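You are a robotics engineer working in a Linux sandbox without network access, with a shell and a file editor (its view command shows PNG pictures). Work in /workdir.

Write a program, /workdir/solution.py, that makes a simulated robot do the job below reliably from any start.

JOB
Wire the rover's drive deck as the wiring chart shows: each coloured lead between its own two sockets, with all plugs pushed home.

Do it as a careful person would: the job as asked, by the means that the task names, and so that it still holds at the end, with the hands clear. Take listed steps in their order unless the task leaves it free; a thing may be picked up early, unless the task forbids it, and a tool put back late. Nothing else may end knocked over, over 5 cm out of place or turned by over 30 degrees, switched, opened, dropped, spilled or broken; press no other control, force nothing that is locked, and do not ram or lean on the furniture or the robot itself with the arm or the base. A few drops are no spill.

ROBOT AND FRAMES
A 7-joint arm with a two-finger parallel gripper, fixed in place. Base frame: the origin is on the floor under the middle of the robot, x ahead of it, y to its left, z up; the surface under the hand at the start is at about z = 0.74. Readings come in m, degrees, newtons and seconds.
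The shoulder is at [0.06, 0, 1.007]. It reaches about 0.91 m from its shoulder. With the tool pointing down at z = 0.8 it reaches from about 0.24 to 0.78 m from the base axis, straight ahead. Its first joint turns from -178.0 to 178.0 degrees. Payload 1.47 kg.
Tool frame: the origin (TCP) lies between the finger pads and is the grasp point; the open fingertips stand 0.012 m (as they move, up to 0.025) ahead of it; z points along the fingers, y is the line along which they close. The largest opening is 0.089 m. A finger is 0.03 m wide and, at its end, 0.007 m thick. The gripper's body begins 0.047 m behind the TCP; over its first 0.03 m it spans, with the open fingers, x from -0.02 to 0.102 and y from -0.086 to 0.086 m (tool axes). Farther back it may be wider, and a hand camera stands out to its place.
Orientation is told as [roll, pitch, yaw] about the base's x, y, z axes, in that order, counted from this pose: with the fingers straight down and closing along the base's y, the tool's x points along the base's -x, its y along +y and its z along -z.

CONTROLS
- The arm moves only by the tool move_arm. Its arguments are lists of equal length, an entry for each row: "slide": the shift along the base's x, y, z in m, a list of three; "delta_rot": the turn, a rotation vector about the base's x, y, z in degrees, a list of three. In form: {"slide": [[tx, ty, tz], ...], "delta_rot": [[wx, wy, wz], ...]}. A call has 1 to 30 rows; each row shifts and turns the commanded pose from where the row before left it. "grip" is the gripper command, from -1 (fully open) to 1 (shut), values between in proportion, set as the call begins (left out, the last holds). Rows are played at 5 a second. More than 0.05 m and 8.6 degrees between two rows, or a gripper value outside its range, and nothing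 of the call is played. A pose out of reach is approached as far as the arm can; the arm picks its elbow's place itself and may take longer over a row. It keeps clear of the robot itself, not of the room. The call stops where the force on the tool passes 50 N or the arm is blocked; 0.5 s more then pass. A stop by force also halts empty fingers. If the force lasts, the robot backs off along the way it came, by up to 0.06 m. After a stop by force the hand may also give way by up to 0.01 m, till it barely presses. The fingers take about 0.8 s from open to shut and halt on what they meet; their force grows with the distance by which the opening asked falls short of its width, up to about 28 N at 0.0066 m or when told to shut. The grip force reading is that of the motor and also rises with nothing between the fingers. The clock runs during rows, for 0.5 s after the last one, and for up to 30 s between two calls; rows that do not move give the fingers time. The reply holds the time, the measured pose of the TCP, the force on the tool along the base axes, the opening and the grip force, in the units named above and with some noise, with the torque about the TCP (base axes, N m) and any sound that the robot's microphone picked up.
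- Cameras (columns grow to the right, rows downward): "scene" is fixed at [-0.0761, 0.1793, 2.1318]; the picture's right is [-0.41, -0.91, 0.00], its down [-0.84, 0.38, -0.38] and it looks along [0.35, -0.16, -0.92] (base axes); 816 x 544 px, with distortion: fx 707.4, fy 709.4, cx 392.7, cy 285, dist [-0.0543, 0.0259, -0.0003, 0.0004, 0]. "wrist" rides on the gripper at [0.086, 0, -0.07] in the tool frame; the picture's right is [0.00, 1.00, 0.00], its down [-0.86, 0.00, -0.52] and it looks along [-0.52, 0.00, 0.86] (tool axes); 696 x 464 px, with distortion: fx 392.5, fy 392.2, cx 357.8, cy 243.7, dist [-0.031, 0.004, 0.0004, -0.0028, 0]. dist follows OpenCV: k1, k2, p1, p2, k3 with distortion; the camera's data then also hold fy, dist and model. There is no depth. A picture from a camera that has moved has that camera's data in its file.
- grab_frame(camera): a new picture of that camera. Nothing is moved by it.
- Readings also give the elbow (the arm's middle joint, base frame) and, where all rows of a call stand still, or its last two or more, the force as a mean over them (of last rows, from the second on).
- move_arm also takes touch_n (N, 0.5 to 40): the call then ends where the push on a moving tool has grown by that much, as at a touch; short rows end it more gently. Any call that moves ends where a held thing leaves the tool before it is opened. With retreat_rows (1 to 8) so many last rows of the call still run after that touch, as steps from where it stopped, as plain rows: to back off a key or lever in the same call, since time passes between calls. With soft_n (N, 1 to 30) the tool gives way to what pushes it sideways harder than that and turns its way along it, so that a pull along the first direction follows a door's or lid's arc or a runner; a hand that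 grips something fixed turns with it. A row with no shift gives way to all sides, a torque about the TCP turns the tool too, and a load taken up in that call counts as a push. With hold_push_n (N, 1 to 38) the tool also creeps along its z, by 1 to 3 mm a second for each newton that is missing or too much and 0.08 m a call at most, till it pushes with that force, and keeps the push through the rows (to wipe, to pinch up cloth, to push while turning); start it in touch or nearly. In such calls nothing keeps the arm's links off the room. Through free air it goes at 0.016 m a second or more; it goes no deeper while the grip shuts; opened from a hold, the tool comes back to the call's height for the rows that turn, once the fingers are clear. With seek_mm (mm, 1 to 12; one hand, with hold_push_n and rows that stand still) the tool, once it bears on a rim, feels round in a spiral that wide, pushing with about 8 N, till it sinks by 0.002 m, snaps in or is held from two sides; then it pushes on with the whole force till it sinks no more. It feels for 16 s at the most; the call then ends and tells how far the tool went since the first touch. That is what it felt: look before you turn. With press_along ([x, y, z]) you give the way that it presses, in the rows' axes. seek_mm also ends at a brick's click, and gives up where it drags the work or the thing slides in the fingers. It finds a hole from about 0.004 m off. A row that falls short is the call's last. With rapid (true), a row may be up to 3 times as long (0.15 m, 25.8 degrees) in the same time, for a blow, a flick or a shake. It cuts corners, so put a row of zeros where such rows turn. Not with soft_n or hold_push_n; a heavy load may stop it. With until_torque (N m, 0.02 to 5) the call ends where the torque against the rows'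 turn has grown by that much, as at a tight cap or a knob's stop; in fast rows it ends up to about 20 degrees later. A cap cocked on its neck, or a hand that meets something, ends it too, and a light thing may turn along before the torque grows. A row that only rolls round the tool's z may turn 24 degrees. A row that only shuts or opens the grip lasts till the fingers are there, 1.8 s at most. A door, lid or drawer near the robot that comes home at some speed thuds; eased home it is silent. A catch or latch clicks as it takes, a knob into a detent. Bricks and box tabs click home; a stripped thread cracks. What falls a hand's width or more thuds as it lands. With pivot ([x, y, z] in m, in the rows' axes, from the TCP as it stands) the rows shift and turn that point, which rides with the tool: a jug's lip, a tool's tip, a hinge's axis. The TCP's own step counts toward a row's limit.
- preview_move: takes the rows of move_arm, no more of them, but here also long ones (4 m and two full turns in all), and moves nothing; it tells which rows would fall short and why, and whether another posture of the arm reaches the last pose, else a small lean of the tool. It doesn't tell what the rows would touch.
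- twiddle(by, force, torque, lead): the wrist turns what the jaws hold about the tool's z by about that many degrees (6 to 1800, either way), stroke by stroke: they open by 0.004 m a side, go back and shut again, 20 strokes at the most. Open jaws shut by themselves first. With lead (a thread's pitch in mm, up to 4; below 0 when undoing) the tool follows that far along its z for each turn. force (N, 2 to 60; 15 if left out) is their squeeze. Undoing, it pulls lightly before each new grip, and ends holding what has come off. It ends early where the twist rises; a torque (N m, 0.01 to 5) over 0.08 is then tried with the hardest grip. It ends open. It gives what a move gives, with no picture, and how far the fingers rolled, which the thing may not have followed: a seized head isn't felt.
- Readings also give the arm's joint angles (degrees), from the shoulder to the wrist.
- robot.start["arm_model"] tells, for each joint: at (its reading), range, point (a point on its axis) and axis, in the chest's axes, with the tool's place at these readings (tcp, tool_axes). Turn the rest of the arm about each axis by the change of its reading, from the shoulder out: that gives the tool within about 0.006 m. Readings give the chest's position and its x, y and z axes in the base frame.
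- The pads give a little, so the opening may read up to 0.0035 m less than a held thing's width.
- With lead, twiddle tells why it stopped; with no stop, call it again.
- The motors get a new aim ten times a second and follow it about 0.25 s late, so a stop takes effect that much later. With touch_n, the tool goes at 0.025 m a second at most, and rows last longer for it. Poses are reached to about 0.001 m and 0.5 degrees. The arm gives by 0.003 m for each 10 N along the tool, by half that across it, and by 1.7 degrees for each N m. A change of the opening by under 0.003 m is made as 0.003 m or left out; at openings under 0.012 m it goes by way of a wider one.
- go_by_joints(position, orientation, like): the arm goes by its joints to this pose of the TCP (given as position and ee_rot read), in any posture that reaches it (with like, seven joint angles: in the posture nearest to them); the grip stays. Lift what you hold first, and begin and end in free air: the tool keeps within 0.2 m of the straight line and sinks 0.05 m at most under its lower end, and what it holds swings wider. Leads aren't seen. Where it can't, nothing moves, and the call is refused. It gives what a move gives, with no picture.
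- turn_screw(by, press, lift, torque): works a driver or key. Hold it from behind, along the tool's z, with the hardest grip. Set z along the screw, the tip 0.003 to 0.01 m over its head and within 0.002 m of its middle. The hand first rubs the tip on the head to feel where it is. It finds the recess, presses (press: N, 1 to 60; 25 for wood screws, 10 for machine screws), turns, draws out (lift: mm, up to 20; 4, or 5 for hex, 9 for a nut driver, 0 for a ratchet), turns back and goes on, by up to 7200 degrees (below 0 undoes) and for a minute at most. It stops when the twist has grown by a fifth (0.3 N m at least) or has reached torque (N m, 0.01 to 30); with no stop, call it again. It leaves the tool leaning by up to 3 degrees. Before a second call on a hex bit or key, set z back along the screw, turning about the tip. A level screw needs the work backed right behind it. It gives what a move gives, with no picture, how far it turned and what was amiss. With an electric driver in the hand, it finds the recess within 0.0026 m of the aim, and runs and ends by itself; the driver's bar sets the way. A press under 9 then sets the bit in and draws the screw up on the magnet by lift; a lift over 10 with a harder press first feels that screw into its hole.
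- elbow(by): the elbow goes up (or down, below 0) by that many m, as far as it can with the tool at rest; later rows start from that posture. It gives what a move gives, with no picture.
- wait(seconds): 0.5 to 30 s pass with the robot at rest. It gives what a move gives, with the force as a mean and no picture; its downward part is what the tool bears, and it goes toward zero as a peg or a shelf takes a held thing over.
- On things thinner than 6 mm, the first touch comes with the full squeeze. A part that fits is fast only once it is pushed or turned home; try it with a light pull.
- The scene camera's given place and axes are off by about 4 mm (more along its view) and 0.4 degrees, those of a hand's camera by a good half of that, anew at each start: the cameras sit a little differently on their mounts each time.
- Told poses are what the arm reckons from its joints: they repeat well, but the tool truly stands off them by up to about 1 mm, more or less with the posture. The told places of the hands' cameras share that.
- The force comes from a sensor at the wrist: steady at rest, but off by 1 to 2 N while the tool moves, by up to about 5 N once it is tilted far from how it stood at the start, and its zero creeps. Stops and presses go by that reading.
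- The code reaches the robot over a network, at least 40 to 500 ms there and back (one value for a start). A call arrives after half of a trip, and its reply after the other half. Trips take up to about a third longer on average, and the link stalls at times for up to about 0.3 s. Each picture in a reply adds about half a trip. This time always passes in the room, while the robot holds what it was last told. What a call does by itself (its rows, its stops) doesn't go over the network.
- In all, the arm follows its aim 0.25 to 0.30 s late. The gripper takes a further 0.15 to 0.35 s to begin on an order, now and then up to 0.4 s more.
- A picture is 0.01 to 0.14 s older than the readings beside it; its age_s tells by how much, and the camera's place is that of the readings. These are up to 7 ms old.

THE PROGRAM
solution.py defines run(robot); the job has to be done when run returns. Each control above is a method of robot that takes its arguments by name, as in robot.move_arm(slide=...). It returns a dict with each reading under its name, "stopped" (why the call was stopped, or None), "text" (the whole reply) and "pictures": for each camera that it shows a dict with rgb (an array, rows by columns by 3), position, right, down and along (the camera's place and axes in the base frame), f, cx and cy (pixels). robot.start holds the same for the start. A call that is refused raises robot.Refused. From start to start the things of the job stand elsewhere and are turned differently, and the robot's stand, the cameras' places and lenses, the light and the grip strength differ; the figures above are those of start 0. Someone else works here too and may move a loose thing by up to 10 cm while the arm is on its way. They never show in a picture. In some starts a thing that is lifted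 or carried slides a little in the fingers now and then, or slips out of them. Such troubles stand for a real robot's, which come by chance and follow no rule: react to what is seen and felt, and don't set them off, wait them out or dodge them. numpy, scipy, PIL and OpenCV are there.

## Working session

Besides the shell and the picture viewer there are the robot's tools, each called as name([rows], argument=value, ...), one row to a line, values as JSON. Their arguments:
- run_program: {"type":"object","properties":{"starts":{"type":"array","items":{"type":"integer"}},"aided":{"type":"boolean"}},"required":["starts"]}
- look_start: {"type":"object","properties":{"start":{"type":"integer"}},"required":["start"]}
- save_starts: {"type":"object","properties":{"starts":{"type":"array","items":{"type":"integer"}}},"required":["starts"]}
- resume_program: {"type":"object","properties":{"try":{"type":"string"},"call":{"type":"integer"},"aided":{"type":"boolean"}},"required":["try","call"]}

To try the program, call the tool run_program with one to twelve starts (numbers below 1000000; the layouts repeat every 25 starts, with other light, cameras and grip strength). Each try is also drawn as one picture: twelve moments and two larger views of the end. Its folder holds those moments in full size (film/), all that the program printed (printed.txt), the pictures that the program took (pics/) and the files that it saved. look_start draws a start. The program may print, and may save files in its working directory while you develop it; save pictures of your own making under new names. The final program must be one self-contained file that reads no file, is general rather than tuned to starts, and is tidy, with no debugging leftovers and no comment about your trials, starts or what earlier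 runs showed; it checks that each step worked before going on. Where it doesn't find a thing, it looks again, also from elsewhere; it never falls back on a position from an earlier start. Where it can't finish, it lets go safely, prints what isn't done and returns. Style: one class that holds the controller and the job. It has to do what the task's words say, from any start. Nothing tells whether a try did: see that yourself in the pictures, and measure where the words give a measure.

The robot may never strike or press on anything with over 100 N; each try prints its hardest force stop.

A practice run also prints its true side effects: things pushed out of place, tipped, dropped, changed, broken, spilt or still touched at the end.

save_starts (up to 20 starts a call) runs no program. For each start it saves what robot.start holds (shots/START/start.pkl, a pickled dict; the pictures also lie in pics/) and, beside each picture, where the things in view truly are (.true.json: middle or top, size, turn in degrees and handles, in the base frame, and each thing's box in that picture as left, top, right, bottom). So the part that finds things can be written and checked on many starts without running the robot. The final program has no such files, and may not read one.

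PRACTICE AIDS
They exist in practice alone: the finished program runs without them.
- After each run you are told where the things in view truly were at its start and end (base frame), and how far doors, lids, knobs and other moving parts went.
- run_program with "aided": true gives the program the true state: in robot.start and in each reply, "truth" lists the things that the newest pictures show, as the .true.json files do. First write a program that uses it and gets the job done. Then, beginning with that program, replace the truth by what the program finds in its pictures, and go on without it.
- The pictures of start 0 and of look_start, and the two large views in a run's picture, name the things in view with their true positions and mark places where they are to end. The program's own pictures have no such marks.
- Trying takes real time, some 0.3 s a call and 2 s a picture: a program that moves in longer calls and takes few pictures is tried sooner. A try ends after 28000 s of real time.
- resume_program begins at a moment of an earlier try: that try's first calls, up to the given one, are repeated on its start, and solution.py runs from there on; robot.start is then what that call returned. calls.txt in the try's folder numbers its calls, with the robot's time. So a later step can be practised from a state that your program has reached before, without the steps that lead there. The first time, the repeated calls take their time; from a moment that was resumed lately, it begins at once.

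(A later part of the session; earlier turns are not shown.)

```bash
cd /workdir && wc -l src/*.py && cat src/a_geo.py && cat src/c_arm.py
```

```text
  243 src/a_geo.py
  226 src/b_see.py
  288 src/c_arm.py
  424 src/d_job.py
   93 src/e_run.py
 1274 total
"""Wires the rover's drive deck after the chart that stands behind it.

The hand camera finds the deck, reads the chart and finds each plug. Lead by lead, one plug is taken off the
table with the hand leaning back and trailed to the hub, so that the other is left lying beside the deck; that
one then goes to its own socket. A plug's pin is felt into the socket and pushed until it snaps. Where the
hand has no room to bring the pin upright, the plug is swivelled in the socket between the eased fingers.
"""
import itertools
from types import SimpleNamespace

import cv2
import numpy as np
from scipy.optimize import least_squares, linear_sum_assignment, minimize
from scipy.spatial.transform import Rotation

UP = np.array([0.0, 0.0, 1.0])
STILL = np.zeros(3)

# The deck, about the middle of the hub's top: x towards the chart, y towards the battery.
HUB = {'1': (.020, .0645), '2': (.020, .0175), '3': (.020, -.0295), '4': (.020, -.0765),
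       '5': (-.020, .0645), '6': (-.020, .0175), '7': (-.020, -.0295), '8': (-.020, -.0765)}
MOTORS = {'LR': (.088, .0985), 'LM': (.088, -.0115), 'LF': (.088, -.1215),
          'RR': (-.088, .0985), 'RM': (-.088, -.0115), 'RF': (-.088, -.1215)}
OUTER = {'BATTERY': (.010, .1555), 'RADIO': (.010, -.1545), **MOTORS}
SOCKETS = {**HUB, **OUTER}
DECK_HEIGHT = .0325
PLATE = (.118, .185, .004)
# Its blocks: x from and to, y from and to, and the lead colours that a block may be taken for.
BLOCKS = [(-.039, .039, -.099, .099, ('green',)), (-.038, .038, .127, .183, ('orange', 'yellow')),
          (-.038, .038, -.183, -.127, ('blue',))]
BLOCKS += [(x - .016, x + .016, y - .014, y + .068, ()) for x, y in MOTORS.values()]

# The chart: half its width, its length up the slope, its lean, its stand's depth, and how it draws the deck.
CHART = SimpleNamespace(half=.21, length=.30, lean=30.0, foot=.16, middle=.1675, squeeze=.84)

# The leads: hue from and to, and the usual saturation, with the table taken as neutral.
COLOURS = {'red': (-7, 13, .66), 'orange': (15, 38, .66), 'yellow': (40, 72, .62), 'green': (100, 165, .48),
           'blue': (200, 242, .52), 'purple': (252, 305, .47), 'pink': (315, 352, .40), 'white': None}

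# A plug, about the middle of its body and along its pin.
PINS = {colour: (.0275, .0015) if colour == 'pink' else (.024, .0025) for colour in COLOURS}  # its tip, its radius
BODY = np.array([np.multiply(side, np.array([.0095, .0055, .0055]) + .0025 * np.array(way) / np.linalg.norm(way))
                 for side in itertools.product((-1, 1), repeat=3)
                 for way in itertools.product((0, 1), repeat=3) if any(way)])
SLEEVE, STUB = (np.array([(x, r * np.cos(a), r * np.sin(a)) for x, r in ends for a in np.arange(8) * np.pi / 4])
                for ends in (((-.011, .0045), (-.022, .0031)), ((-.020, .0021), (-.029, .0021))))

BLEED = .6  # pixels by which a colour spreads past its edge

# The hand, in the tool frame.
LENS = np.array([.086, 0.0, -.070])
LENS_TILT = 31.0
FINGERTIP = .0245
HEEL = -.015
SHOULDER = np.array([.06, 0.0, 1.007])
# Balls that take up the fingers, then the rest of the hand and the wrist with a margin: x, y, z, radius.
FINGER_BALLS = np.array([(x, side * y, z, r) for side in (-1, 1) for y, z, r in ((.016, .0205, .004), (.021, 0, .008))
                         for x in (-.015 + r, 0, .015 - r)])
HAND_BALLS = np.array([(x, side * y, z, r) for side in (-1, 1) for x, y, z, r in
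                       ((0, .035, -.03, .022), (0, .04, -.06, .026), (.045, .015, -.068, .022),
                        (.086, .012, -.068, .022), (.086, .035, -.068, .022))]
                      + [(0, 0, z, .053) for z in (-.11, -.15, -.19, -.23, -.26)])
WRIST = SimpleNamespace(behind=.247, aside=.076, radius=.065, nearest=.21, farthest=.635, swing=168)
WIDEST, AJAR = .0889, .026
LEVER = (.0285, .010)  # where a plug swivels in eased fingers: behind its tip, and towards the camera
PROUD = .015  # how far the middle of a seated plug's body stands over its socket
HOVER, OVER_LEADS, OVER_ARCHES = .045, .125, .16  # heights over the deck
SPAN = .22  # how far from its socket a lead's free end comes to lie
SLANT = 4  # the lean with which a pin is set in, since the push tips the hand the other way
STEEPEST = 68  # the largest angle between pin and fingers with which a plug can be set in


def turn(vector):
    """The matrix of a rotation vector in degrees."""
    return Rotation.from_rotvec(vector, degrees=True).as_matrix()


def wrap(angle):
    return (angle + 180) % 360 - 180


def heading(angle):
    return np.array([np.cos(np.radians(angle)), np.sin(np.radians(angle)), 0.0])


def bearing(vector):
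    return np.degrees(np.arctan2(vector[1], vector[0]))


def unit(vector):
    return vector / (np.linalg.norm(vector, axis=-1, keepdims=True) + 1e-12)


def ramp(value, low, high):
    return np.clip((value - low) / (high - low), 0, 1)


def tool_axes(yaw, tilt):
    """The tool frame with the camera's side towards yaw and the fingers swung that way by tilt."""
    return turn([0, 0, yaw]) @ turn([0, -tilt, 0]) @ np.diag([1.0, -1.0, -1.0])


def tool_angles(axes):
    """The yaw and tilt of a tool frame."""
    return np.degrees([np.arctan2(axes[0, 1], -axes[1, 1]), np.arctan2(axes[2, 0], -axes[2, 2])])


def in_tool(angle):
    """The way that lies by an angle from the tool's z towards its x."""
    return np.array([np.sin(np.radians(angle)), 0.0, np.cos(np.radians(angle))])


def grip_for(opening):
    return float(np.clip(1 - 2 * opening / WIDEST, -1, 1))


def raised(pose, height):
    return (pose[0] + height * UP, *pose[1:])


def at_height(pose, z):
    return (np.array([*pose[0][:2], z]), *pose[1:])


def spare_reach(place, yaw, tilt):
    """How far a pose lies within what the arm and its last joint can reach; below zero outside it."""
    way = tool_axes(yaw, tilt)[:, 2]
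    back = place - WRIST.behind * way - SHOULDER
    wrist = back - WRIST.aside * unit(back - (back @ way) * way)
    return min(WRIST.farthest - np.linalg.norm(wrist), np.linalg.norm(back[:2]) - WRIST.nearest,
               (WRIST.swing + 1 - abs(wrap(yaw - bearing(place - SHOULDER)))) / 100)


def drawn_in(place, yaw, tilt):
    """A pose shifted to or from the robot as far as it takes to be well within reach."""
    out = heading(bearing(place - SHOULDER))
    shifts = sorted(np.arange(-.3, .15, .01), key=abs)
    return place + out * next((s for s in shifts if spare_reach(place + s * out, yaw, tilt) > .009), 0), yaw, tilt


def fan(name):
    """The bearing on the deck in which the cord from a socket leaves room for those beside it."""
    x, y = SOCKETS[name]
    return np.sign(y) * (90 - np.sign(x) * (10 if abs(y) > .05 else 22))


def pivot_of(hold):
    """The point, in the tool frame, about which a held plug swivels."""
    return hold.tip - LEVER[0] * in_tool(hold.angle) + LEVER[1] * in_tool(hold.angle + 90)


def travel_for(lean):
    """How far the fingers have to move on to bring a leaning plug upright on its tip."""
    return LEVER[0] * np.sin(np.radians(lean)) + LEVER[1] * (1 - np.cos(np.radians(lean)))


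def swivelled(hold, by):
    """A hold (the tip in the tool frame, the pin's angle from the tool's z) after the plug has swivelled."""
    pivot = pivot_of(hold)
    return SimpleNamespace(**{**vars(hold), 'tip': pivot + turn([0, -by, 0]) @ (hold.tip - pivot), 'angle': hold.angle - by})


def box_distance(points, low, high):
    beyond = np.maximum(np.subtract(low, points), np.subtract(points, high))
    return np.linalg.norm(np.maximum(beyond, 0), axis=-1) + np.minimum(beyond.max(-1), 0)


def segment_distance(points, start, end):
    """The level distance of points from a line between two places."""
    offset, line = (points - start)[..., :2], (end - start)[:2]
    return np.linalg.norm(offset - np.clip(offset @ line / (line @ line), 0, 1)[..., None] * line, axis=-1)


def plug_axes(plug):
    """A plug's frame; a plug is x, y, z of its body, the pin's bearing, its dip and its roll."""
    return Rotation.from_euler('ZYX', plug[3:6].T, degrees=True).as_matrix()


def corners(*spans):
    return np.array(list(itertools.product(*spans)))


def remounted(shot, mount):
    """The shot with its camera shifted (mm) and turned (degrees) in its own axes."""
    return SimpleNamespace(**{**vars(shot), 'place': shot.place + shot.axes @ mount[:3] / 1000,
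                              'axes': shot.axes @ turn(mount[3:])})


def project(shot, points):
    """Pixels of points; those far outside the view land far outside the picture."""
    local = (np.asarray(points) - shot.place) @ shot.axes
    depth = np.maximum(local[..., 2], 1e-3)
    x, y = np.clip(local[..., 0] / depth, -1.6, 1.6), np.clip(local[..., 1] / depth, -1.6, 1.6)
    k1, k2, p1, p2, k3 = shot.dist
    r = x * x + y * y
    gain = 1 + r * (k1 + r * (k2 + r * k3))
    lens = shot.lens
    return np.stack([lens[0, 0] * (x * gain + 2 * p1 * x * y + p2 * (r + 2 * x * x)) + lens[0, 2],
                     lens[1, 1] * (y * gain + 2 * p2 * x * y + p1 * (r + 2 * y * y)) + lens[1, 2]], -1)


def rays(shot, pixels):
    pixels = np.asarray(pixels, float)
    flat = cv2.undistortPoints(pixels.reshape(-1, 1, 2), shot.lens, shot.dist).reshape(pixels.shape)
    return unit(np.concatenate([flat, np.ones(flat.shape[:-1] + (1,))], -1) @ shot.axes.T)


def on_level(shot, pixels, z):
    way = rays(shot, pixels)
    return shot.place + way * ((z - shot.place[2]) / np.minimum(way[..., 2], -1e-3))[..., None]


def sample(shot, image, points, outside=0):
    """The values of an image of this shot at a two-dimensional array of points in the room."""
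    at = project(shot, points).astype(np.float32)
    return cv2.remap(image, at[..., 0], at[..., 1], cv2.INTER_LINEAR, borderValue=(outside,) * 3)


def level_grid(centre, half_x, half_y, step):
    x, y = np.meshgrid(np.arange(-half_x, half_x + step / 2, step), np.arange(-half_y, half_y + step / 2, step),
                       indexing='ij')
    return np.stack([x, y, 0 * x], -1) + centre


def ring_centre(shot, guess, reach):
    """The middle of the most round pattern within reach of a guessed socket, and how marked it is."""
    step, rim = .0004, .0095
    grid = level_grid(guess, reach + rim, reach + rim, step)
    if sample(shot, shot.clear, grid).min() < .99:
        return None, 0.0
    patch = np.sqrt(sample(shot, shot.rgb, grid))
    n = int(round(rim / step))
    radius = np.hypot(*np.mgrid[-n:n + 1, -n:n + 1])
    means = []
    for r in np.arange(4, n, 1.5):
        band = np.maximum(0, 1 - np.abs(radius - r) / 1.5).astype(np.float32)
        means.append(cv2.filter2D(patch, -1, band / band.sum())[n:-n, n:-n])
    score = (np.diff(means, axis=0) ** 2).sum((0, 3))
    i, j = np.unravel_index(score.argmax(), score.shape)
    if not (0 < i < score.shape[0] - 1 and 0 < j < score.shape[1] - 1):
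        return None, 0.0
    shift = [(a - c) / (2 * (a - 2 * b + c)) for a, b, c in (score[i - 1:i + 2, j], score[i, j - 1:j + 2])]
    return grid[i + n, j + n] + step * np.array(shift + [0]), float(score[i, j])


class Trouble(Exception):
    """A step did not work; what it was."""


class Wiring:
    """The controller and the job. A pose is the place of the TCP, its yaw and its tilt."""

    def __init__(self, robot):
        self.robot = robot
        self.heard = {'snap': 0, 'pop': 0}
        self.note(robot.start)
        self.mount = np.zeros(6)
        self.white = None
        self.deck, self.skew = np.array([.46, -.05, .74 + DECK_HEIGHT]), 0.0
        self.found_deck = False
        self.chart = None
        self.plan = {}
        self.seated = {}
        self.seats = {}
        self.expected = {}
        self.laid = {}
        self.misses = dict.fromkeys(COLOURS, 0)
        self.pops = 0
        self.views = {}
        self.tried = {name: [] for name in SOCKETS}
        self.missed = []
        self.troubles = {}
        self.held = None

    # Moving

    def listen(self, reply):
        for sound in self.heard:
            self.heard[sound] += any(line.startswith('heard') and sound in line for line in reply['text'].splitlines())
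        return reply

    def note(self, reply):
        self.state = self.listen(reply)
        self.tcp = np.array(reply['position'])
        self.axes = Rotation.from_euler('xyz', reply['ee_rot'], degrees=True).as_matrix() @ tool_axes(180, 0)
        self.force = np.array(reply['force'])

    @property
    def pose(self):
        return (self.tcp, *tool_angles(self.axes))

    @property
    def tip(self):
        return self.tcp + self.axes @ self.held.tip

    @property
    def clicks(self):
        """How many more plugs were heard to go in than to come out."""
        return self.heard['snap'] - self.heard['pop']

    def play(self, slides, turns=None, **options):
        """Plays rows, and tells whether they ran to their end."""
        slides = np.array(slides, float)
        turns = 0 * slides if turns is None else np.array(turns, float)
        for first in range(0, len(slides), 30):
            self.note(self.robot.move_arm(slide=slides[first:first + 30].tolist(),
                                          delta_rot=turns[first:first + 30].tolist(), **options))
            if self.held and self.state['opening'] < .011:
                self.held = None
                raise Trouble('the plug slipped out of the fingers')
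            if self.state['stopped']:
                return False
        return True

    def spread(self, opening):
        self.play([STILL], grip=grip_for(opening))

    def path(self, goals, step=.045, angle=8.0):
        """Close poses from here through the goals; the yaw goes the way round that the last joint allows."""
        place, yaw, tilt = self.pose
        wound = bearing(place - SHOULDER) - self.state['joint angles'][6]
        if abs(wrap(yaw - bearing(place - SHOULDER))) < 150:
            wound = bearing(place - SHOULDER)
        poses = [np.array([*place, wound + wrap(yaw - wound), tilt])]
        for place, yaw, tilt in goals:
            ahead = bearing(place - SHOULDER)
            start, last = poses[-1], poses[-1][3] + wrap(yaw - poses[-1][3])
            change = np.array([*place, last if abs(last - ahead) < 185 else ahead + wrap(yaw - ahead), tilt]) - start
            count = int(np.ceil(max(np.linalg.norm(change[:3]) / step, np.hypot(*change[3:]) / angle, 1)))
            poses += [start + change * (i + 1) / count for i in range(count)]
        return [(pose[:3], pose[3], pose[4]) for pose in poses[1:]]

    def rows(self, poses):
        frames = [self.axes] + [tool_axes(yaw, tilt) for _, yaw, tilt in poses]
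        turns = [Rotation.from_matrix(new @ old.T).as_rotvec(degrees=True) for old, new in zip(frames, frames[1:])]
        return np.diff([self.tcp] + [pose[0] for pose in poses], axis=0), np.array(turns)

    def passable(self, goals, skip=None):
        """Whether the arm can take the hand through some poses, without its meeting anything fixed."""
        if any(spare_reach(*pose) < 0 for pose in goals):
            return False
        if any(self.clearance(*pose, skip) < 0 for pose in self.path(goals, .06, 15)[1:]):
            return False
        ways = (self.path(goals, .15 * coarse, 20 * coarse) for coarse in (1, 1.5, 2, 4))
        slides, turns = self.rows(next(poses for poses in ways if len(poses) <= 30))
        try:
            return 'fall short' not in self.listen(self.robot.preview_move(slide=slides.tolist(), delta_rot=turns.tolist()))['text']
        except self.robot.Refused:
            return False

    def move(self, *goals, step=.045, **options):
        """Goes through some poses, and tells how far it ended from the last."""
        slides, turns = self.rows(self.path(goals, step))
        self.play([*slides, STILL], [*turns, STILL], **options)
        return np.linalg.norm(self.tcp - goals[-1][0])

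    def fly(self, *goals, **options):
        if self.move(*goals, **options) > .012:
            self.play([STILL] * 8, soft_n=3)
            raise Trouble('the hand did not get where it was going')

    def disentangle(self):
        """Takes the hand gently up out of the arched cords, and slips it aside where one has caught on it."""
        for aside, far in ((180, .04), (180, .04), (90, .04), (-90, .08), (0, .06), (180, .08)):
            if self.move(drawn_in(*at_height(self.pose, self.deck[2] + OVER_ARCHES)), touch_n=4) < .005:
                return
            place, yaw, tilt = raised(self.pose, -.015 * (self.tcp[2] > self.deck[2] + .07))
            self.move((place, yaw, tilt), drawn_in(place + far * heading(yaw + aside), yaw, tilt), touch_n=4)
        self.move(drawn_in(*at_height(self.pose, self.deck[2] + .24)), step=.005)

    def rise(self):
        """Takes the hand straight up, and then as near the robot as it takes to get high over everything."""
        if self.arches() and self.tcp[2] < self.deck[2] + OVER_ARCHES - .01 and self.beside_plate(self.tcp) < .06:
            self.disentangle()
        place, yaw, tilt = self.pose
        if place[2] < self.deck[2] + .2:
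            self.move(drawn_in(*at_height(self.pose, max(place[2], self.deck[2] + .14))),
                      drawn_in(*at_height((place, yaw, np.clip(tilt, -15, 30)), self.deck[2] + .24)))

    def route(self, goal, *then, skip=None):
        """A clear way over the deck and its leads to a pose, such that the poses after it are in reach, or None."""
        place, yaw, tilt = self.pose
        most = 20 if abs(self.path([goal])[-1][1] - self.path([self.pose])[0][1]) > 60 else 90
        for height in self.deck[2] + np.array([.18, .25, .32]):
            goals = [drawn_in(*at_height((place, yaw, min(tilt, most)), max(height, min(place[2], self.deck[2] + .32)))),
                     drawn_in(*at_height((*goal[:2], min(goal[2], most)), max(height, goal[0][2]))), goal]
            if self.passable(goals + list(then), skip):
                return goals
        return None

    def unwind(self, pose):
        """Takes the empty hand to a high pose, with the arm in its plain posture."""
        place, yaw, tilt = pose
        self.rise()
        ahead = bearing(place - SHOULDER)
        angles = Rotation.from_matrix(tool_axes(yaw, tilt) @ tool_axes(180, 0).T).as_euler('xyz', degrees=True)
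        try:
            self.note(self.robot.go_by_joints(position=place.tolist(), orientation=angles.tolist(),
                                              like=[ahead, 0, 0, 105, 0, 75, wrap(ahead - yaw)]))
        except self.robot.Refused:
            self.move(pose)

    # The room

    @property
    def table(self):
        return self.deck[2] - DECK_HEIGHT

    def on_deck(self, points):
        return self.deck + np.asarray(points) @ turn([0, 0, self.skew]).T

    def socket(self, name):
        return self.on_deck((*SOCKETS[name], 0))

    def beside_plate(self, point):
        """How far a point lies outside the deck's outline."""
        return box_distance(((point - self.deck) @ turn([0, 0, self.skew]))[:2], np.negative(PLATE[:2]), PLATE[:2])

    def arches(self):
        """The ends of the leads that are done."""
        return [[self.socket(name) for name in ends] for ends in self.plan.values() if all(name in self.seated for name in ends)]

    def room(self, points, skip=None):
        """How far points are from the deck, the plugs in it and the chart."""
        local = (points - self.deck) @ turn([0, 0, self.skew])
        boxes = [((-PLATE[0], -PLATE[1], -1), (*PLATE[:2], PLATE[2] - DECK_HEIGHT))]
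        boxes += [((x0, y0, -1), (x1, y1, 0)) for x0, x1, y0, y1, _ in BLOCKS]
        boxes += [((x - .009, y - .009, 0), (x + .009, y + .009, .042))
                  for x, y in (SOCKETS[name] for name in self.seated if name != skip)]
        low, high = np.array(boxes).transpose(1, 0, 2)
        distance = box_distance(local[:, None], low, high).min(1)
        if self.chart is not None:
            x, y, z = ((points - self.chart[:3]) @ turn([0, 0, self.chart[3]])).T
            lean = np.radians(CHART.lean)
            beyond = np.array([np.maximum(z * np.sin(lean) - x * np.cos(lean), x - CHART.foot),
                               np.abs(y) - CHART.half, z - CHART.length * np.cos(lean)])
            distance = np.minimum(distance, np.linalg.norm(np.maximum(beyond, 0), axis=0) - .008)
        return distance

    def clearance(self, place, yaw, tilt, skip=None):
        """The least gap between the hand or wrist and the fixed things; the fingers may come to the table."""
        axes = tool_axes(yaw, tilt)
        aside = unit(np.cross(heading(bearing(place - SHOULDER) + 90), axes[:, 2]))
        balls = np.vstack([FINGER_BALLS, HAND_BALLS])
        centres = np.vstack([place + balls[:, :3] @ axes.T, place - WRIST.behind * axes[:, 2] + WRIST.aside * aside])
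        radii = np.append(balls[:, 3], WRIST.radius)
        over_table = (centres[:, 2] - radii - self.table)[len(FINGER_BALLS):]
        return min((self.room(centres, skip) - radii).min(), over_table.min())

    # Looking

    def look(self):
        picture = self.listen(self.robot.grab_frame(camera='wrist'))['pictures']['wrist']
        left, _, right = np.linalg.svd(np.transpose([picture[name] for name in ('right', 'down', 'along')]))
        shot = SimpleNamespace(place=np.array(picture['position']), axes=left @ right, maps={},
                               lens=np.array([[picture['f'], 0, picture['cx']], [0, picture['fy'], picture['cy']], [0, 0, 1.0]]),
                               dist=np.array(picture['dist'], float), rgb=picture['rgb'].astype(np.float32) / 255)
        shot = remounted(shot, self.mount)
        shot.clear = 1 - cover(shot, [self.tcp + solid @ self.axes.T for solid in finger_solids(self.state['opening'])])
        shot.range = (shot.place[2] - self.table) / max(-shot.axes[2, 2], .5)
        if not self.found_deck:
            self.white = table_white(shot)
        develop(shot, self.white)
        self.mask_mimics(shot)
        return shot

    def mask_mimics(self, shot):
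        """Marks, for each colour, the known things that could be taken for a loose plug of it."""
        chart = []
        if self.chart is not None:
            face = chart_points(self.chart, *corners((-CHART.half - .006, CHART.half + .006), (0, CHART.length + .005)).T)
            chart = [np.vstack([face, face[::2] + CHART.foot * heading(self.chart[3])])]
        shot.mimics = {}
        for colour in COLOURS:
            blocks = [self.on_deck(corners((x0 - .002, x1 + .002), (y0 - .002, y1 + .002), (-.028, .001)))
                      for x0, x1, y0, y1, like in BLOCKS if colour in like or colour == 'white']
            plugs = [self.socket(name) + corners((-.013, .013), (-.013, .013), (0, .05))
                     for name, own in self.seated.items() if own == colour]
            shot.mimics[colour] = cover(shot, chart + blocks + plugs)

    def viewpoint(self, target, distance, yaw, tilt, above=6):
        """The pose that shows a target from a distance, some degrees above the middle of the picture."""
        lens = target - distance * tool_axes(yaw, tilt + above) @ in_tool(-LENS_TILT)
        return lens - tool_axes(yaw, tilt) @ LENS, yaw, tilt

    def find_deck(self):
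        """Finds the green hub from high up."""
        for x, y in ((.42, -.04), (.36, .12), (.36, -.2), (.5, -.04)):
            self.unwind((np.array([x, y, self.table + .34]), 0, 28))
            shot = self.look()
            grid = level_grid(np.array([x + .04, y, self.deck[2]]), .2, .3, .002)
            score = cv2.blur(sample(shot, likeness(shot, 'green'), grid), (99, 39), borderType=cv2.BORDER_CONSTANT)
            if score.max() > .4:
                self.deck, self.found_deck = grid[np.unravel_index(score.argmax(), score.shape)], True
                return shot
        raise Trouble('the deck was not found')

    def read_chart(self):
        for across, distance in ((0, .46), (.08, .42), (-.08, .42), (0, .52)):
            self.fly(self.viewpoint(self.deck + (.24, across, .09), distance, 0, 50, above=8))
            shot = self.look()
            pose, match = find_chart(shot, np.array([self.deck[0] + .19, self.deck[1], self.table]))
            if match > .35:
                self.chart = pose
                inner, outer = read_dots(shot, pose, HUB), read_dots(shot, pose, OUTER)
                if inner and outer:
                    self.plan = {colour: (inner[colour], outer[colour]) for colour in COLOURS}
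                    return
        raise Trouble('the chart could not be read')

    def gauge_deck(self):
        """Finds the deck's exact pose and how the camera sits on its mount, from the sockets seen from all round."""
        sightings = []
        for distance, yaw, tilt in ((.30, 50, 40), (.28, 100, 5), (.26, 0, 25), (.28, -100, 5), (.30, -50, 40)):
            self.fly(self.viewpoint(self.deck, distance, yaw, tilt))
            shot = self.look()
            rings = [(place, ring_centre(shot, self.socket(name), .008)[0]) for name, place in SOCKETS.items()]
            rings = [((*place, 0), project(shot, ring)) for place, ring in rings if ring is not None]
            if rings:
                sightings.append((shot, *map(np.array, zip(*rings))))

        def misfit(trial):
            errors = [project(remounted(shot, trial[4:]), self.deck + trial[:3] / 1000 + places @ turn([0, 0, trial[3]]).T)
                      - pixels for shot, places, pixels in sightings]
            return np.concatenate([np.vstack(errors).ravel(), trial[4:7] / 10, trial[7:]])

        fit = least_squares(misfit, np.zeros(10), loss='cauchy', f_scale=.5) if sightings else None
        if fit is None or (np.abs(fit.fun) < 1).sum() < 50:
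            raise Trouble('the sockets were not found')
        self.deck, self.skew, self.mount = self.deck + fit.x[:3] / 1000, fit.x[3], fit.x[4:]
        self.chart[2] = self.table
```

```bash
cd /workdir && cat src/d_job.py
```

```text
    def overview(self, side):
        """Looks over the table on the left (1) or right (-1) of the deck."""
        self.unwind(drawn_in(*self.viewpoint(self.deck + (.04, side * .33, -.03), .52, side * 90, 18, above=13)))
        self.views[side] = self.look()
        return self.views[side]

    def side_of(self, point):
        return 1 if point[1] > self.deck[1] else -1

    def anchor(self, colour):
        """The socket in which a lead has one end, or None."""
        return next((name for name, own in self.seated.items() if own == colour), None)

    def plugs_in(self, shot, colour, anywhere=False):
        """The loose plugs of a lead that a picture shows, the plainest first, and how plain they are together."""
        anchor = self.anchor(colour)
        centre, reach = (self.socket(anchor), .29) if anchor else (on_level(shot, (shot.lens[0, 2], 180), self.table), .34)
        fits = [locate_plug([shot], colour, lump, self.table) for lump in lumps(shot, colour, centre, reach, self.table)
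                if bare(shot, level_grid(lump, .04, .04, .004)) > .55 or (anchor or anywhere) and self.room(lump[None])[0] < .03]
        fits = sorted((fit for fit in fits if fit[1] > (.3 if anchor or anywhere else .5)), key=lambda fit: -fit[1])
        pairs = [pair for pair in itertools.combinations(fits, 2) if not anchor and one_lead(shot, colour, pair[0][0], pair[1][0])]
        fits = pairs[0] if pairs else fits[:1]
        return [plug for plug, _ in fits], sum(mark for _, mark in fits)

    def find_plugs(self, colour):
        """The loose plugs of a lead, and the picture that shows them."""
        first, anchor = self.expected.get(colour, 1), self.anchor(colour)
        finds = []
        for side in (first, -first):
            shot = self.overview(side)
            finds.append((*self.plugs_in(shot, colour), shot))
            if finds[-1][1] > (.5 if anchor else 1.1):
                break
        for yaw in (first * 50, -first * 50, first * 130, -first * 130):
            if max(find[1] for find in finds) < .5:
                self.unwind(drawn_in(*self.viewpoint(self.deck + .12 * heading(yaw), .4, yaw, 25, above=10)))
                shot = self.look()
                finds.append((*self.plugs_in(shot, colour, anywhere=True), shot))
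        plugs, _, shot = max(finds, key=lambda find: find[1])
        if not plugs:
            raise Trouble('no loose plug was found')
        self.expected[colour] = self.side_of(plugs[0])
        return plugs, shot

    # Taking a plug

    def grasp(self, colour, plug, angle):
        """How to take a plug by the back half of its body, with its pin at an angle to the fingers."""
        pin, anchor, ahead = plug_axes(plug)[:, 0], self.anchor(colour), bearing(plug[:3] - SHOULDER)
        yaw = bearing(plug[:3] - self.socket(anchor)) if anchor and pin[2] < -.8 else bearing(pin)
        yaw = yaw if abs(pin @ heading(yaw + 90)) < .2 else bearing(pin)
        yaw = ahead + np.clip(wrap(yaw - ahead), 2 - WRIST.swing, WRIST.swing - 2)
        tilt = np.degrees(np.arctan2(pin @ heading(yaw), -pin[2])) - angle
        axes = tool_axes(yaw, tilt)
        sine, _, cosine = in_tool(angle)
        for below in np.arange(.007, .001, -.0005):
            along = min(below / cosine, -HEEL)
            middle = np.array([HEEL + along, 0, FINGERTIP - (below - along * cosine) / sine]) + .001 * in_tool(angle)
            place = plug[:3] - axes @ middle
            ends = place + corners((HEEL, -HEEL), (-.016, .016), (FINGERTIP,)) @ axes.T
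            if min(ends[:, 2].min() - self.table, self.room(ends).min()) > .0008:
                break
        width = np.ptp(plug_solids(plug)[0] @ axes[:, 1])
        back = -axes @ in_tool(-38 if self.beside_plate(plug[:3]) > .02 else -np.clip(tilt, 0, 38))
        return SimpleNamespace(pose=(place, yaw, tilt), angle=angle, plug=plug, width=width, back=back,
                               before=(place + .07 * back, yaw, tilt))

    def grasps(self, colour, plug):
        """The grasps that there is room for, beginning with those that leave least to swivel."""
        grasps = (self.grasp(colour, plug, angle) for angle in (30, 34, 24, 18, 44, 50, 56, 62, STEEPEST, 78, 89))
        return (grasp for grasp in grasps
                if -32 < grasp.pose[2] < 61 and min(self.clearance(*grasp.pose), spare_reach(*grasp.pose)) > 0)

    def best_grasp(self, colour, plug):
        """The first grasp that the hand can get to, with the way to just before it, or None."""
        place, yaw, tilt = self.pose
        for grasp in self.grasps(colour, plug):
            grasp.off = max(np.linalg.norm(grasp.before[0] - place) / .17, abs(wrap(grasp.pose[1] - yaw)) / 35,
                            abs(grasp.pose[2] - tilt) / 40)
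            direct = grasp.off < (1 if self.beside_plate(plug[:3]) > .02 else .3) and self.passable([grasp.before, grasp.pose])
            grasp.way = [grasp.before] if direct else self.route(grasp.before, grasp.pose)
            if grasp.way:
                return grasp
        return None

    def crowding(self, shot, colour, plug):
        """How much of the room that the fingers need beside a plug is taken by other leads."""
        places = corners(np.arange(-.022, .013, .002), (-.019, -.016, -.013, -.01, .01, .013, .016, .019), (-.005,))
        points = (plug[:3] + places @ turn([0, 0, plug[3]]).T)[None]
        return np.max([sample(shot, likeness(shot, other), points) for other in COLOURS if other != colour], axis=0).mean()

    def relocate(self, shots, colour, plug):
        """A plug as the last pictures show it, even if it has moved, and whether both pictures agree on it."""
        best = fit_plug(shots, colour, plug, self.table)
        near = sorted(lumps(shots[-1], colour, plug, .13, self.table), key=lambda lump: np.linalg.norm(lump - plug[:3]))
        if best[1] < .8 and near:
            best = max(best, locate_plug(shots, colour, near[0], self.table), key=lambda fit: fit[1])
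        if best[1] > .4:
            return best[0], True
        best = max([best] + [locate_plug(shots[-1:], colour, lump, self.table) for lump in near[:3]], key=lambda fit: fit[1])
        if best[1] < .35:
            raise Trouble('the plug is not where it was')
        return best[0], False

    def look_aside(self, colour, plug):
        """A near picture of a plug from beside the way that the hand will come, or None."""
        place, yaw, tilt = next(self.grasps(colour, plug), self.grasp(colour, plug, 60)).pose
        sides = [(place + .14 * UP + side * .12 * heading(yaw + 90), yaw, np.clip(tilt, 25, 42)) for side in (-1, 1)]
        for side in sorted(sides, key=lambda side: -np.linalg.norm(side[0] - self.deck)):
            goals = self.route(side if self.beside_plate(side[0]) > .01 else at_height(side, self.deck[2] + .18))
            if goals:
                self.fly(*goals, grip=grip_for(AJAR))
                return self.look()
        return None

    def close_in(self, colour, plug, shot):
        """Looks at a plug from aside and from over it, and returns its grasp with the hand just before it."""
        for _ in range(3):
            aside = self.look_aside(colour, plug)
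            if aside:
                plug, shot = self.relocate([shot, aside], colour, plug)[0], aside
            for looks in range(3):
                grasp = self.best_grasp(colour, plug)
                if grasp is None:
                    raise Trouble('the plug is out of reach')
                if looks and grasp.off < .3:
                    return grasp
                self.fly(*grasp.way, grip=grip_for(max(AJAR, grasp.width + .009)))
                ahead = self.look()
                plug, agreed = self.relocate([shot, ahead], colour, plug)
                if not agreed:
                    shot = ahead
                    break
        raise Trouble('the plug does not keep still')

    def take(self, colour):
        plugs, shot = self.find_plugs(colour)

        def cost(plug):
            grasp = self.best_grasp(colour, plug)
            missed = sum(np.linalg.norm(plug[:3] - place) < .02 for place in self.missed)
            return 200 * self.crowding(shot, colour, plug) + 40 * missed + (grasp.angle + 2000 * grasp.width if grasp else 300)

        plug = min(plugs, key=cost) if len(plugs) > 1 else plugs[0]
        self.missed.append(plug[:3])
        grasp = self.close_in(colour, plug, shot)
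        place, yaw, tilt = grasp.pose
        self.fly(grasp.before, (place + .03 * grasp.back, yaw, tilt), grip=grip_for(max(AJAR, grasp.width + .009)))
        if self.move((place + .012 * grasp.back, yaw, tilt), grasp.pose, step=.025, touch_n=8) < .003:
            self.spread(0)
        if not .0135 < self.state['opening'] < (.0178 if grasp.width < .0175 else .0235):
            self.spread(max(AJAR, grasp.width + .009))
            self.move(grasp.before)
            raise Trouble('the fingers did not close on the plug')
        self.missed.pop()
        middle = (grasp.plug[:3] - self.tcp) @ self.axes * (1, 0, 1)
        self.held = SimpleNamespace(colour=colour, tip=middle + PINS[colour][0] * in_tool(grasp.angle), angle=grasp.angle, tries=0)
        self.fly(raised(grasp.pose, .04))

    # Carrying it

    def carrying(self, point, yaw, tilt, hold=None):
        """The pose that has the tip of the held plug at a point."""
        return point - tool_axes(yaw, tilt) @ (hold or self.held).tip, yaw, tilt

    def pushing(self, name, yaw, tilt):
        """The hand's poses with the held plug at a socket's mouth, and with it home and the hand given way."""
        mouth, upright = self.socket(name), swivelled(self.held, self.held.angle + tilt - SLANT)
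        seat = mouth - (PINS[self.held.colour][0] - PROUD) * UP
        return [self.carrying(mouth, yaw, tilt), self.carrying(seat, yaw, tilt - SLANT, upright)]

    def entries(self, name, cord):
        """The hand's yaws and tilts for a socket, best first, with the cord to leave it towards a bearing."""
        mouth, options = self.socket(name), []
        now, trailing = self.path([self.pose])[0][1], not self.anchor(self.held.colour)
        for yaw in bearing(mouth - SHOULDER) + np.arange(-150, 151, 15):
            hand, twist = mouth + np.outer((.04, .08, .11, .14), heading(yaw)), abs(wrap(yaw + 180 - cord))
            cost = ((twist / 22) ** 2 + 25 * trailing * ramp(twist, 50, 80) + abs(yaw - now) / 40
                    + sum(8 * ramp(segment_distance(hand, *ends), .07, .02).sum() for ends in self.arches())
                    + sum(15 * ramp(abs(wrap(yaw - old.yaw)), 50, 10) for old in self.tried[name]))
            for lean in (SLANT, 14, 19, 24, 29, 34, 40, 46):
                tilt = lean - self.held.angle
                poses = self.pushing(name, yaw, tilt)
                if tilt > -36 and min(min(self.clearance(*pose), spare_reach(*pose)) for pose in poses) > 0:
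                    cramped = 12 * ramp(spare_reach(*poses[1]), .06, 0)
                    options.append((cost + cramped + lean + 4 * (lean > SLANT), yaw, tilt))
                    break
        return [option[1:] for option in sorted(options)]

    def lay_ways(self, name):
        """The bearings from a socket in which its lead's other end may be left on the table, best first."""
        mouth, colour = self.socket(name), self.held.colour
        others = [end for other, end in self.laid.items() if other != colour and len(self.open_ends(other)) == 1]

        def cost(angle):
            way = heading(angle)
            end = (mouth + SPAN * way) * (1, 1, 0) + self.table * UP
            line = mouth + np.arange(.03, .19, .01)[:, None] * way + .035 * UP
            grasp = self.grasp(colour, np.array([*end[:2], self.table + .016, angle, 30, 0]), 30)
            return (20 * (1 - bare(self.views[self.side_of(end)], level_grid(end, .03, .03, .005), colour))
                    + 1000 * max(0, .04 - self.beside_plate(end)) + 1000 * max(0, .05 - self.room(end[None] + .02 * UP)[0])
                    + 1000 * max(0, .01 - min(self.clearance(*grasp.pose) + .009, spare_reach(*grasp.pose)))
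                    + sum(30 * ramp(np.linalg.norm((end - other)[:2]), .08, .02) for other in others)
                    + sum(2 * ramp(segment_distance(line, *ends), .03, .01).sum() for ends in self.arches())
                    + sum(8 * ramp(abs(wrap(angle - old.way)), 15, 3) for old in self.tried[name])
                    + abs(angle - self.skew - fan(name)) / 2)

        return sorted(self.skew + np.sign(fan(name)) * np.arange(54, 127, 4), key=cost)

    def hoisted(self, goal):
        """The poses that lift the whole lead clear of the deck and the other leads, and take it over a pose."""
        place, yaw, tilt = self.pose
        height = self.table + .40
        return [drawn_in(*at_height((place - .04 * heading(yaw) * (tilt > 10), yaw, np.clip(tilt, -10, 10)), height)),
                drawn_in(*at_height((*goal[:2], 0), height))]

    def leave_at(self, place):
        """Notes where the held lead's free end is to be looked for."""
        self.laid[self.held.colour], self.expected[self.held.colour] = place, self.side_of(place)

    def bring_first(self, name):
        """Lifts the whole lead and trails it to a socket, so that its other end is left lying on the table."""
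        mouth = self.socket(name)
        for way in self.lay_ways(name):
            out = heading(way)
            for (yaw, tilt), (start, lean) in itertools.product(self.entries(name, way)[:4], ((SPAN, 75), (.16, 70), (.16, 55))):
                lay = way + 180, lean - self.held.angle
                goals = [self.carrying(mouth + start * out + .17 * UP, *lay),
                         self.carrying(mouth + .03 * out + OVER_LEADS * UP, *lay),
                         self.carrying(mouth + .09 * UP, *lay), self.carrying(mouth + HOVER * UP, yaw, tilt)]
                if spare_reach(*goals[0]) > 0 and self.passable(self.hoisted(goals[0]) + goals + self.pushing(name, yaw, tilt)):
                    self.tried[name].append(SimpleNamespace(yaw=yaw, way=way))
                    self.leave_at(mouth + SPAN * out)
                    return self.fly(*self.hoisted(goals[0]), *goals)
        raise Trouble('the socket is out of reach')

    def slackened(self, anchor):
        """The pose that has the held plug over the other leads and near enough to its plugged-in end."""
        _, yaw, tilt = self.pose
        out = (self.tip - self.socket(anchor)) * (1, 1, 0)
        return drawn_in(*self.carrying(self.socket(anchor) + min(.16, np.linalg.norm(out)) * unit(out) + OVER_LEADS * UP,
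                                       yaw, min(tilt, 10)))

    def bring_second(self, name, anchor):
        """Carries a plug whose other end is plugged in to its socket, keeping the cord slack."""
        mouth = self.socket(name)
        cord = bearing(self.socket(anchor) - mouth)
        for yaw, tilt in self.entries(name, cord)[:14]:
            goals = [self.slackened(anchor), self.carrying(mouth + OVER_LEADS * UP, yaw, tilt),
                     self.carrying(mouth + HOVER * UP, yaw, tilt)]
            if self.passable(goals + self.pushing(name, yaw, tilt)):
                self.tried[name].append(SimpleNamespace(yaw=yaw, way=cord))
                return self.fly(*goals)
        raise Trouble('the socket is out of reach')

    def put_back(self):
        """Lays the held plug down on the table beside the deck, so that it can be taken afresh."""
        anchor, tilt = self.anchor(self.held.colour), min(50, 75 - self.held.angle)
        if anchor:
            spots = [(self.socket(anchor) + (SPAN + .015) * heading(way), way) for way in self.lay_ways(anchor)]
        else:
            spots = [(self.deck + (.13, side * y, 0), 0) for y in (.42, .37, .32, .27) for side in (1, -1)]
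            spots.sort(key=lambda spot: -bare(self.views[self.side_of(spot[0])],
                                              level_grid(spot[0] - (.13, 0, DECK_HEIGHT), .16, .03, .005)))
        for spot, yaw in spots:
            down = self.carrying(np.array([*spot[:2], self.table + .003]), yaw, tilt)
            over = drawn_in(down[0] - (.08 if anchor else .18) * heading(yaw) + .17 * UP, yaw, min(tilt, 20))
            goals = ([self.slackened(anchor)] if anchor else self.hoisted(over)) + [over, raised(down, .03)]
            if self.clearance(*raised(down, .004)) > 0 and self.passable(goals):
                self.leave_at(spot)
                self.fly(*goals)
                self.move(down, touch_n=5)
                break
        self.let_go()

    def let_go(self):
        self.held = None
        self.spread(max(AJAR, self.state['opening'] + .006))
        self.move(raised(self.pose, .035), step=.02)
        self.rise()

    # Setting it in

    def sight_socket(self, name):
        """A socket's mouth, moved onto the line of sight in which its ring shows."""
        shot, mouth = self.look(), self.socket(name)
        ring, _ = ring_centre(shot, mouth, .004)
        if ring is None:
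            return mouth
        sight = unit(ring - shot.place)
        seen = shot.place + sight * ((mouth - shot.place) @ sight)
        return seen if np.linalg.norm(seen - mouth) < .0025 else mouth

    def press(self, force, slides, turns=None, **options):
        return self.play(slides, turns, hold_push_n=force, press_along=[0, 0, -1], **options)

    def swivel(self, lean, yaw, mouth):
        """With the pin's tip in the mouth, eases the fingers and moves them on till the plug stands upright."""
        ahead, pivot = heading(yaw), pivot_of(self.held)
        self.press(13, [STILL] * 2 + [.001 * ahead] * 5)
        if self.tip[2] > mouth[2] - .001:
            self.press(13, [STILL] * 3, seek_mm=6)
        self.press(13, [STILL] * 5, grip=grip_for(self.state['opening'] - .003))
        goal = (self.tcp + self.axes @ pivot) @ ahead + travel_for(lean)
        for _ in range(3):
            left = goal - (self.tcp + self.axes @ pivot) @ ahead
            if left < .0012:
                break
            left += max(-.003, (7 + self.force @ ahead) / 2000)
            count = int(left / .002) + 1
            self.press(13, [ahead * left / count] * count + [STILL] * 2)
        left = goal - (self.tcp + self.axes @ pivot) @ ahead
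        self.held = swivelled(self.held, lean - np.degrees(left / LEVER[0]))
        self.press(10, [STILL] * 5, grip=grip_for(0), soft_n=1)

    def rock_home(self, yaw, clicks):
        """Pushes hard with the plug leaning a little to one side and the other, until it snaps."""
        for lean in (2, SLANT, 10, -5):
            change = lean - self.held.angle - self.pose[2]
            if abs(change) > 4.5:
                count = int(abs(change) / 2.5) + 1
                self.press(14, [STILL] * count, [-heading(yaw + 90) * change / count] * count,
                           pivot=(self.tip - self.tcp).tolist())
            if self.clicks <= clicks:
                self.press(35, [STILL] * 7, soft_n=1)
            if self.clicks > clicks:
                return

    def stir(self, mouth, yaw):
        """Draws the pin out and takes it round the mouth, to shove away a cord that lies under the plug."""
        self.press(2, [STILL] * 4, soft_n=1)
        self.fly(raised(self.pose, mouth[2] + .004 - self.tip[2]), step=.005)
        ring = [mouth + .002 * UP + min(.012, .004 + angle / 12000) * heading(yaw + angle) for angle in range(0, 451, 45)]
        self.move(*(self.carrying(point, yaw, SLANT - self.held.angle) for point in ring), touch_n=10)

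    def wrench(self):
        readings = []
        for _ in range(3):
            self.note(self.robot.wait(seconds=.5))
            readings.append([*self.force, *self.state['moment']])
        return np.mean(readings, axis=0)

    def feel_tip(self, level):
        """With the pin's tip pressed on a block's top, tells from the force and the moment how the plug sits in the fingers."""
        pressed, axes, depth = self.wrench(), self.axes, level - self.tcp[2]
        self.move(raised(self.pose, .018))
        fx, fy, fz, mx, my, _ = pressed - self.wrench()
        tip = np.array([(depth * fx - my) / max(fz, 1), (mx + depth * fy) / max(fz, 1), depth]) @ axes
        if fz < 12 or np.linalg.norm(tip - self.held.tip) > .025 or abs(tip[1]) > .006:
            raise Trouble('something other than the pin bears on the deck')
        old, new = self.held.tip - pivot_of(self.held), tip - pivot_of(self.held)
        self.held.angle += np.degrees(np.arctan2(new[0], new[2]) - np.arctan2(old[0], old[2]))
        self.held.tip = tip * (1, .5, 1)

    def set_in(self, mouth, yaw, planned):
        """One go at feeling the held plug into a socket and pushing it home; tells whether it snapped."""
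        lean = self.held.angle + planned if self.held.angle + planned > SLANT + 5 else SLANT
        short = (.002 - .0025 * np.sin(np.radians(lean))) * (lean > SLANT)
        landing = self.carrying(mouth + .003 * UP - short * heading(yaw), yaw, lean - self.held.angle)
        self.fly(raised(landing, .015))
        if self.move(landing, touch_n=6) > .012:
            raise Trouble('something is in the way of the plug')
        clicks, inside = self.clicks, False
        if lean > SLANT:
            self.swivel(lean, yaw, mouth)
            inside = self.tip[2] < mouth[2] - .0035
        if self.clicks <= clicks and not inside:
            self.press(28, [STILL] * 3, seek_mm=6, soft_n=1)
            inside = 'sank' in str(self.state['stopped'])
        if self.clicks <= clicks and not inside:
            self.press(24, [STILL] * 6)
            inside = self.tip[2] < mouth[2] - .0055
        if self.clicks <= clicks and np.linalg.norm((self.tip - mouth)[:2]) > .012:
            raise Trouble('the pin slid away from the socket')
        if self.clicks <= clicks and inside:
            self.rock_home(yaw, clicks)
        if self.clicks > clicks:
            return True
        if inside:
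            self.stir(mouth, yaw)
        else:
            self.feel_tip(mouth[2])
        return False

    def plug_in(self, name):
        """From just over a socket, sets the held plug in and lets go of it."""
        _, yaw, planned = self.pose
        mouth = self.sight_socket(name)
        try:
            if not any(self.set_in(mouth, yaw, planned) for _ in range(2)):
                raise Trouble('the plug did not go home')
        except Trouble:
            self.move(raised(self.pose, HOVER), step=.015)
            self.disentangle()
            raise
        self.press(2, [STILL] * 4, soft_n=1)
        self.seated[name], self.seats[name] = self.held.colour, self.pose[1] + 45 * (self.state['opening'] > .019)
        self.let_go()

    def unplug(self, name):
        """Takes a plug out of its socket again."""
        colour, middle = self.seated[name], np.array([-.004, 0, FINGERTIP - .004])
        seat = self.socket(name) - (PINS[colour][0] - PROUD) * UP
        for twist, angle in itertools.product((0, 180, 90, -90), (12, 0, 24)):
            hold = SimpleNamespace(colour=colour, tip=middle + PINS[colour][0] * in_tool(angle), angle=angle, tries=0)
            pose = self.carrying(seat, self.seats[name] + twist, -angle, hold)
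            goals = self.clearance(*pose, name) > 0 and self.route(raised(pose, OVER_LEADS), pose, skip=name)
            if goals:
                break
        else:
            raise Trouble('the plugged-in end is out of reach')
        self.fly(*goals, raised(pose, .04), grip=grip_for(AJAR + .004))
        if self.move(pose, touch_n=12) < .004:
            self.spread(0)
        if not .0135 < self.state['opening'] < .0235:
            self.seats[name] += 90
            self.let_go()
            raise Trouble('the fingers did not close on the plugged-in end')
        self.held, self.pops = hold, self.pops + 1
        del self.seated[name]
        self.move(raised(pose, .012), step=.002)
        self.fly(raised(pose, HOVER))
        self.disentangle()
```

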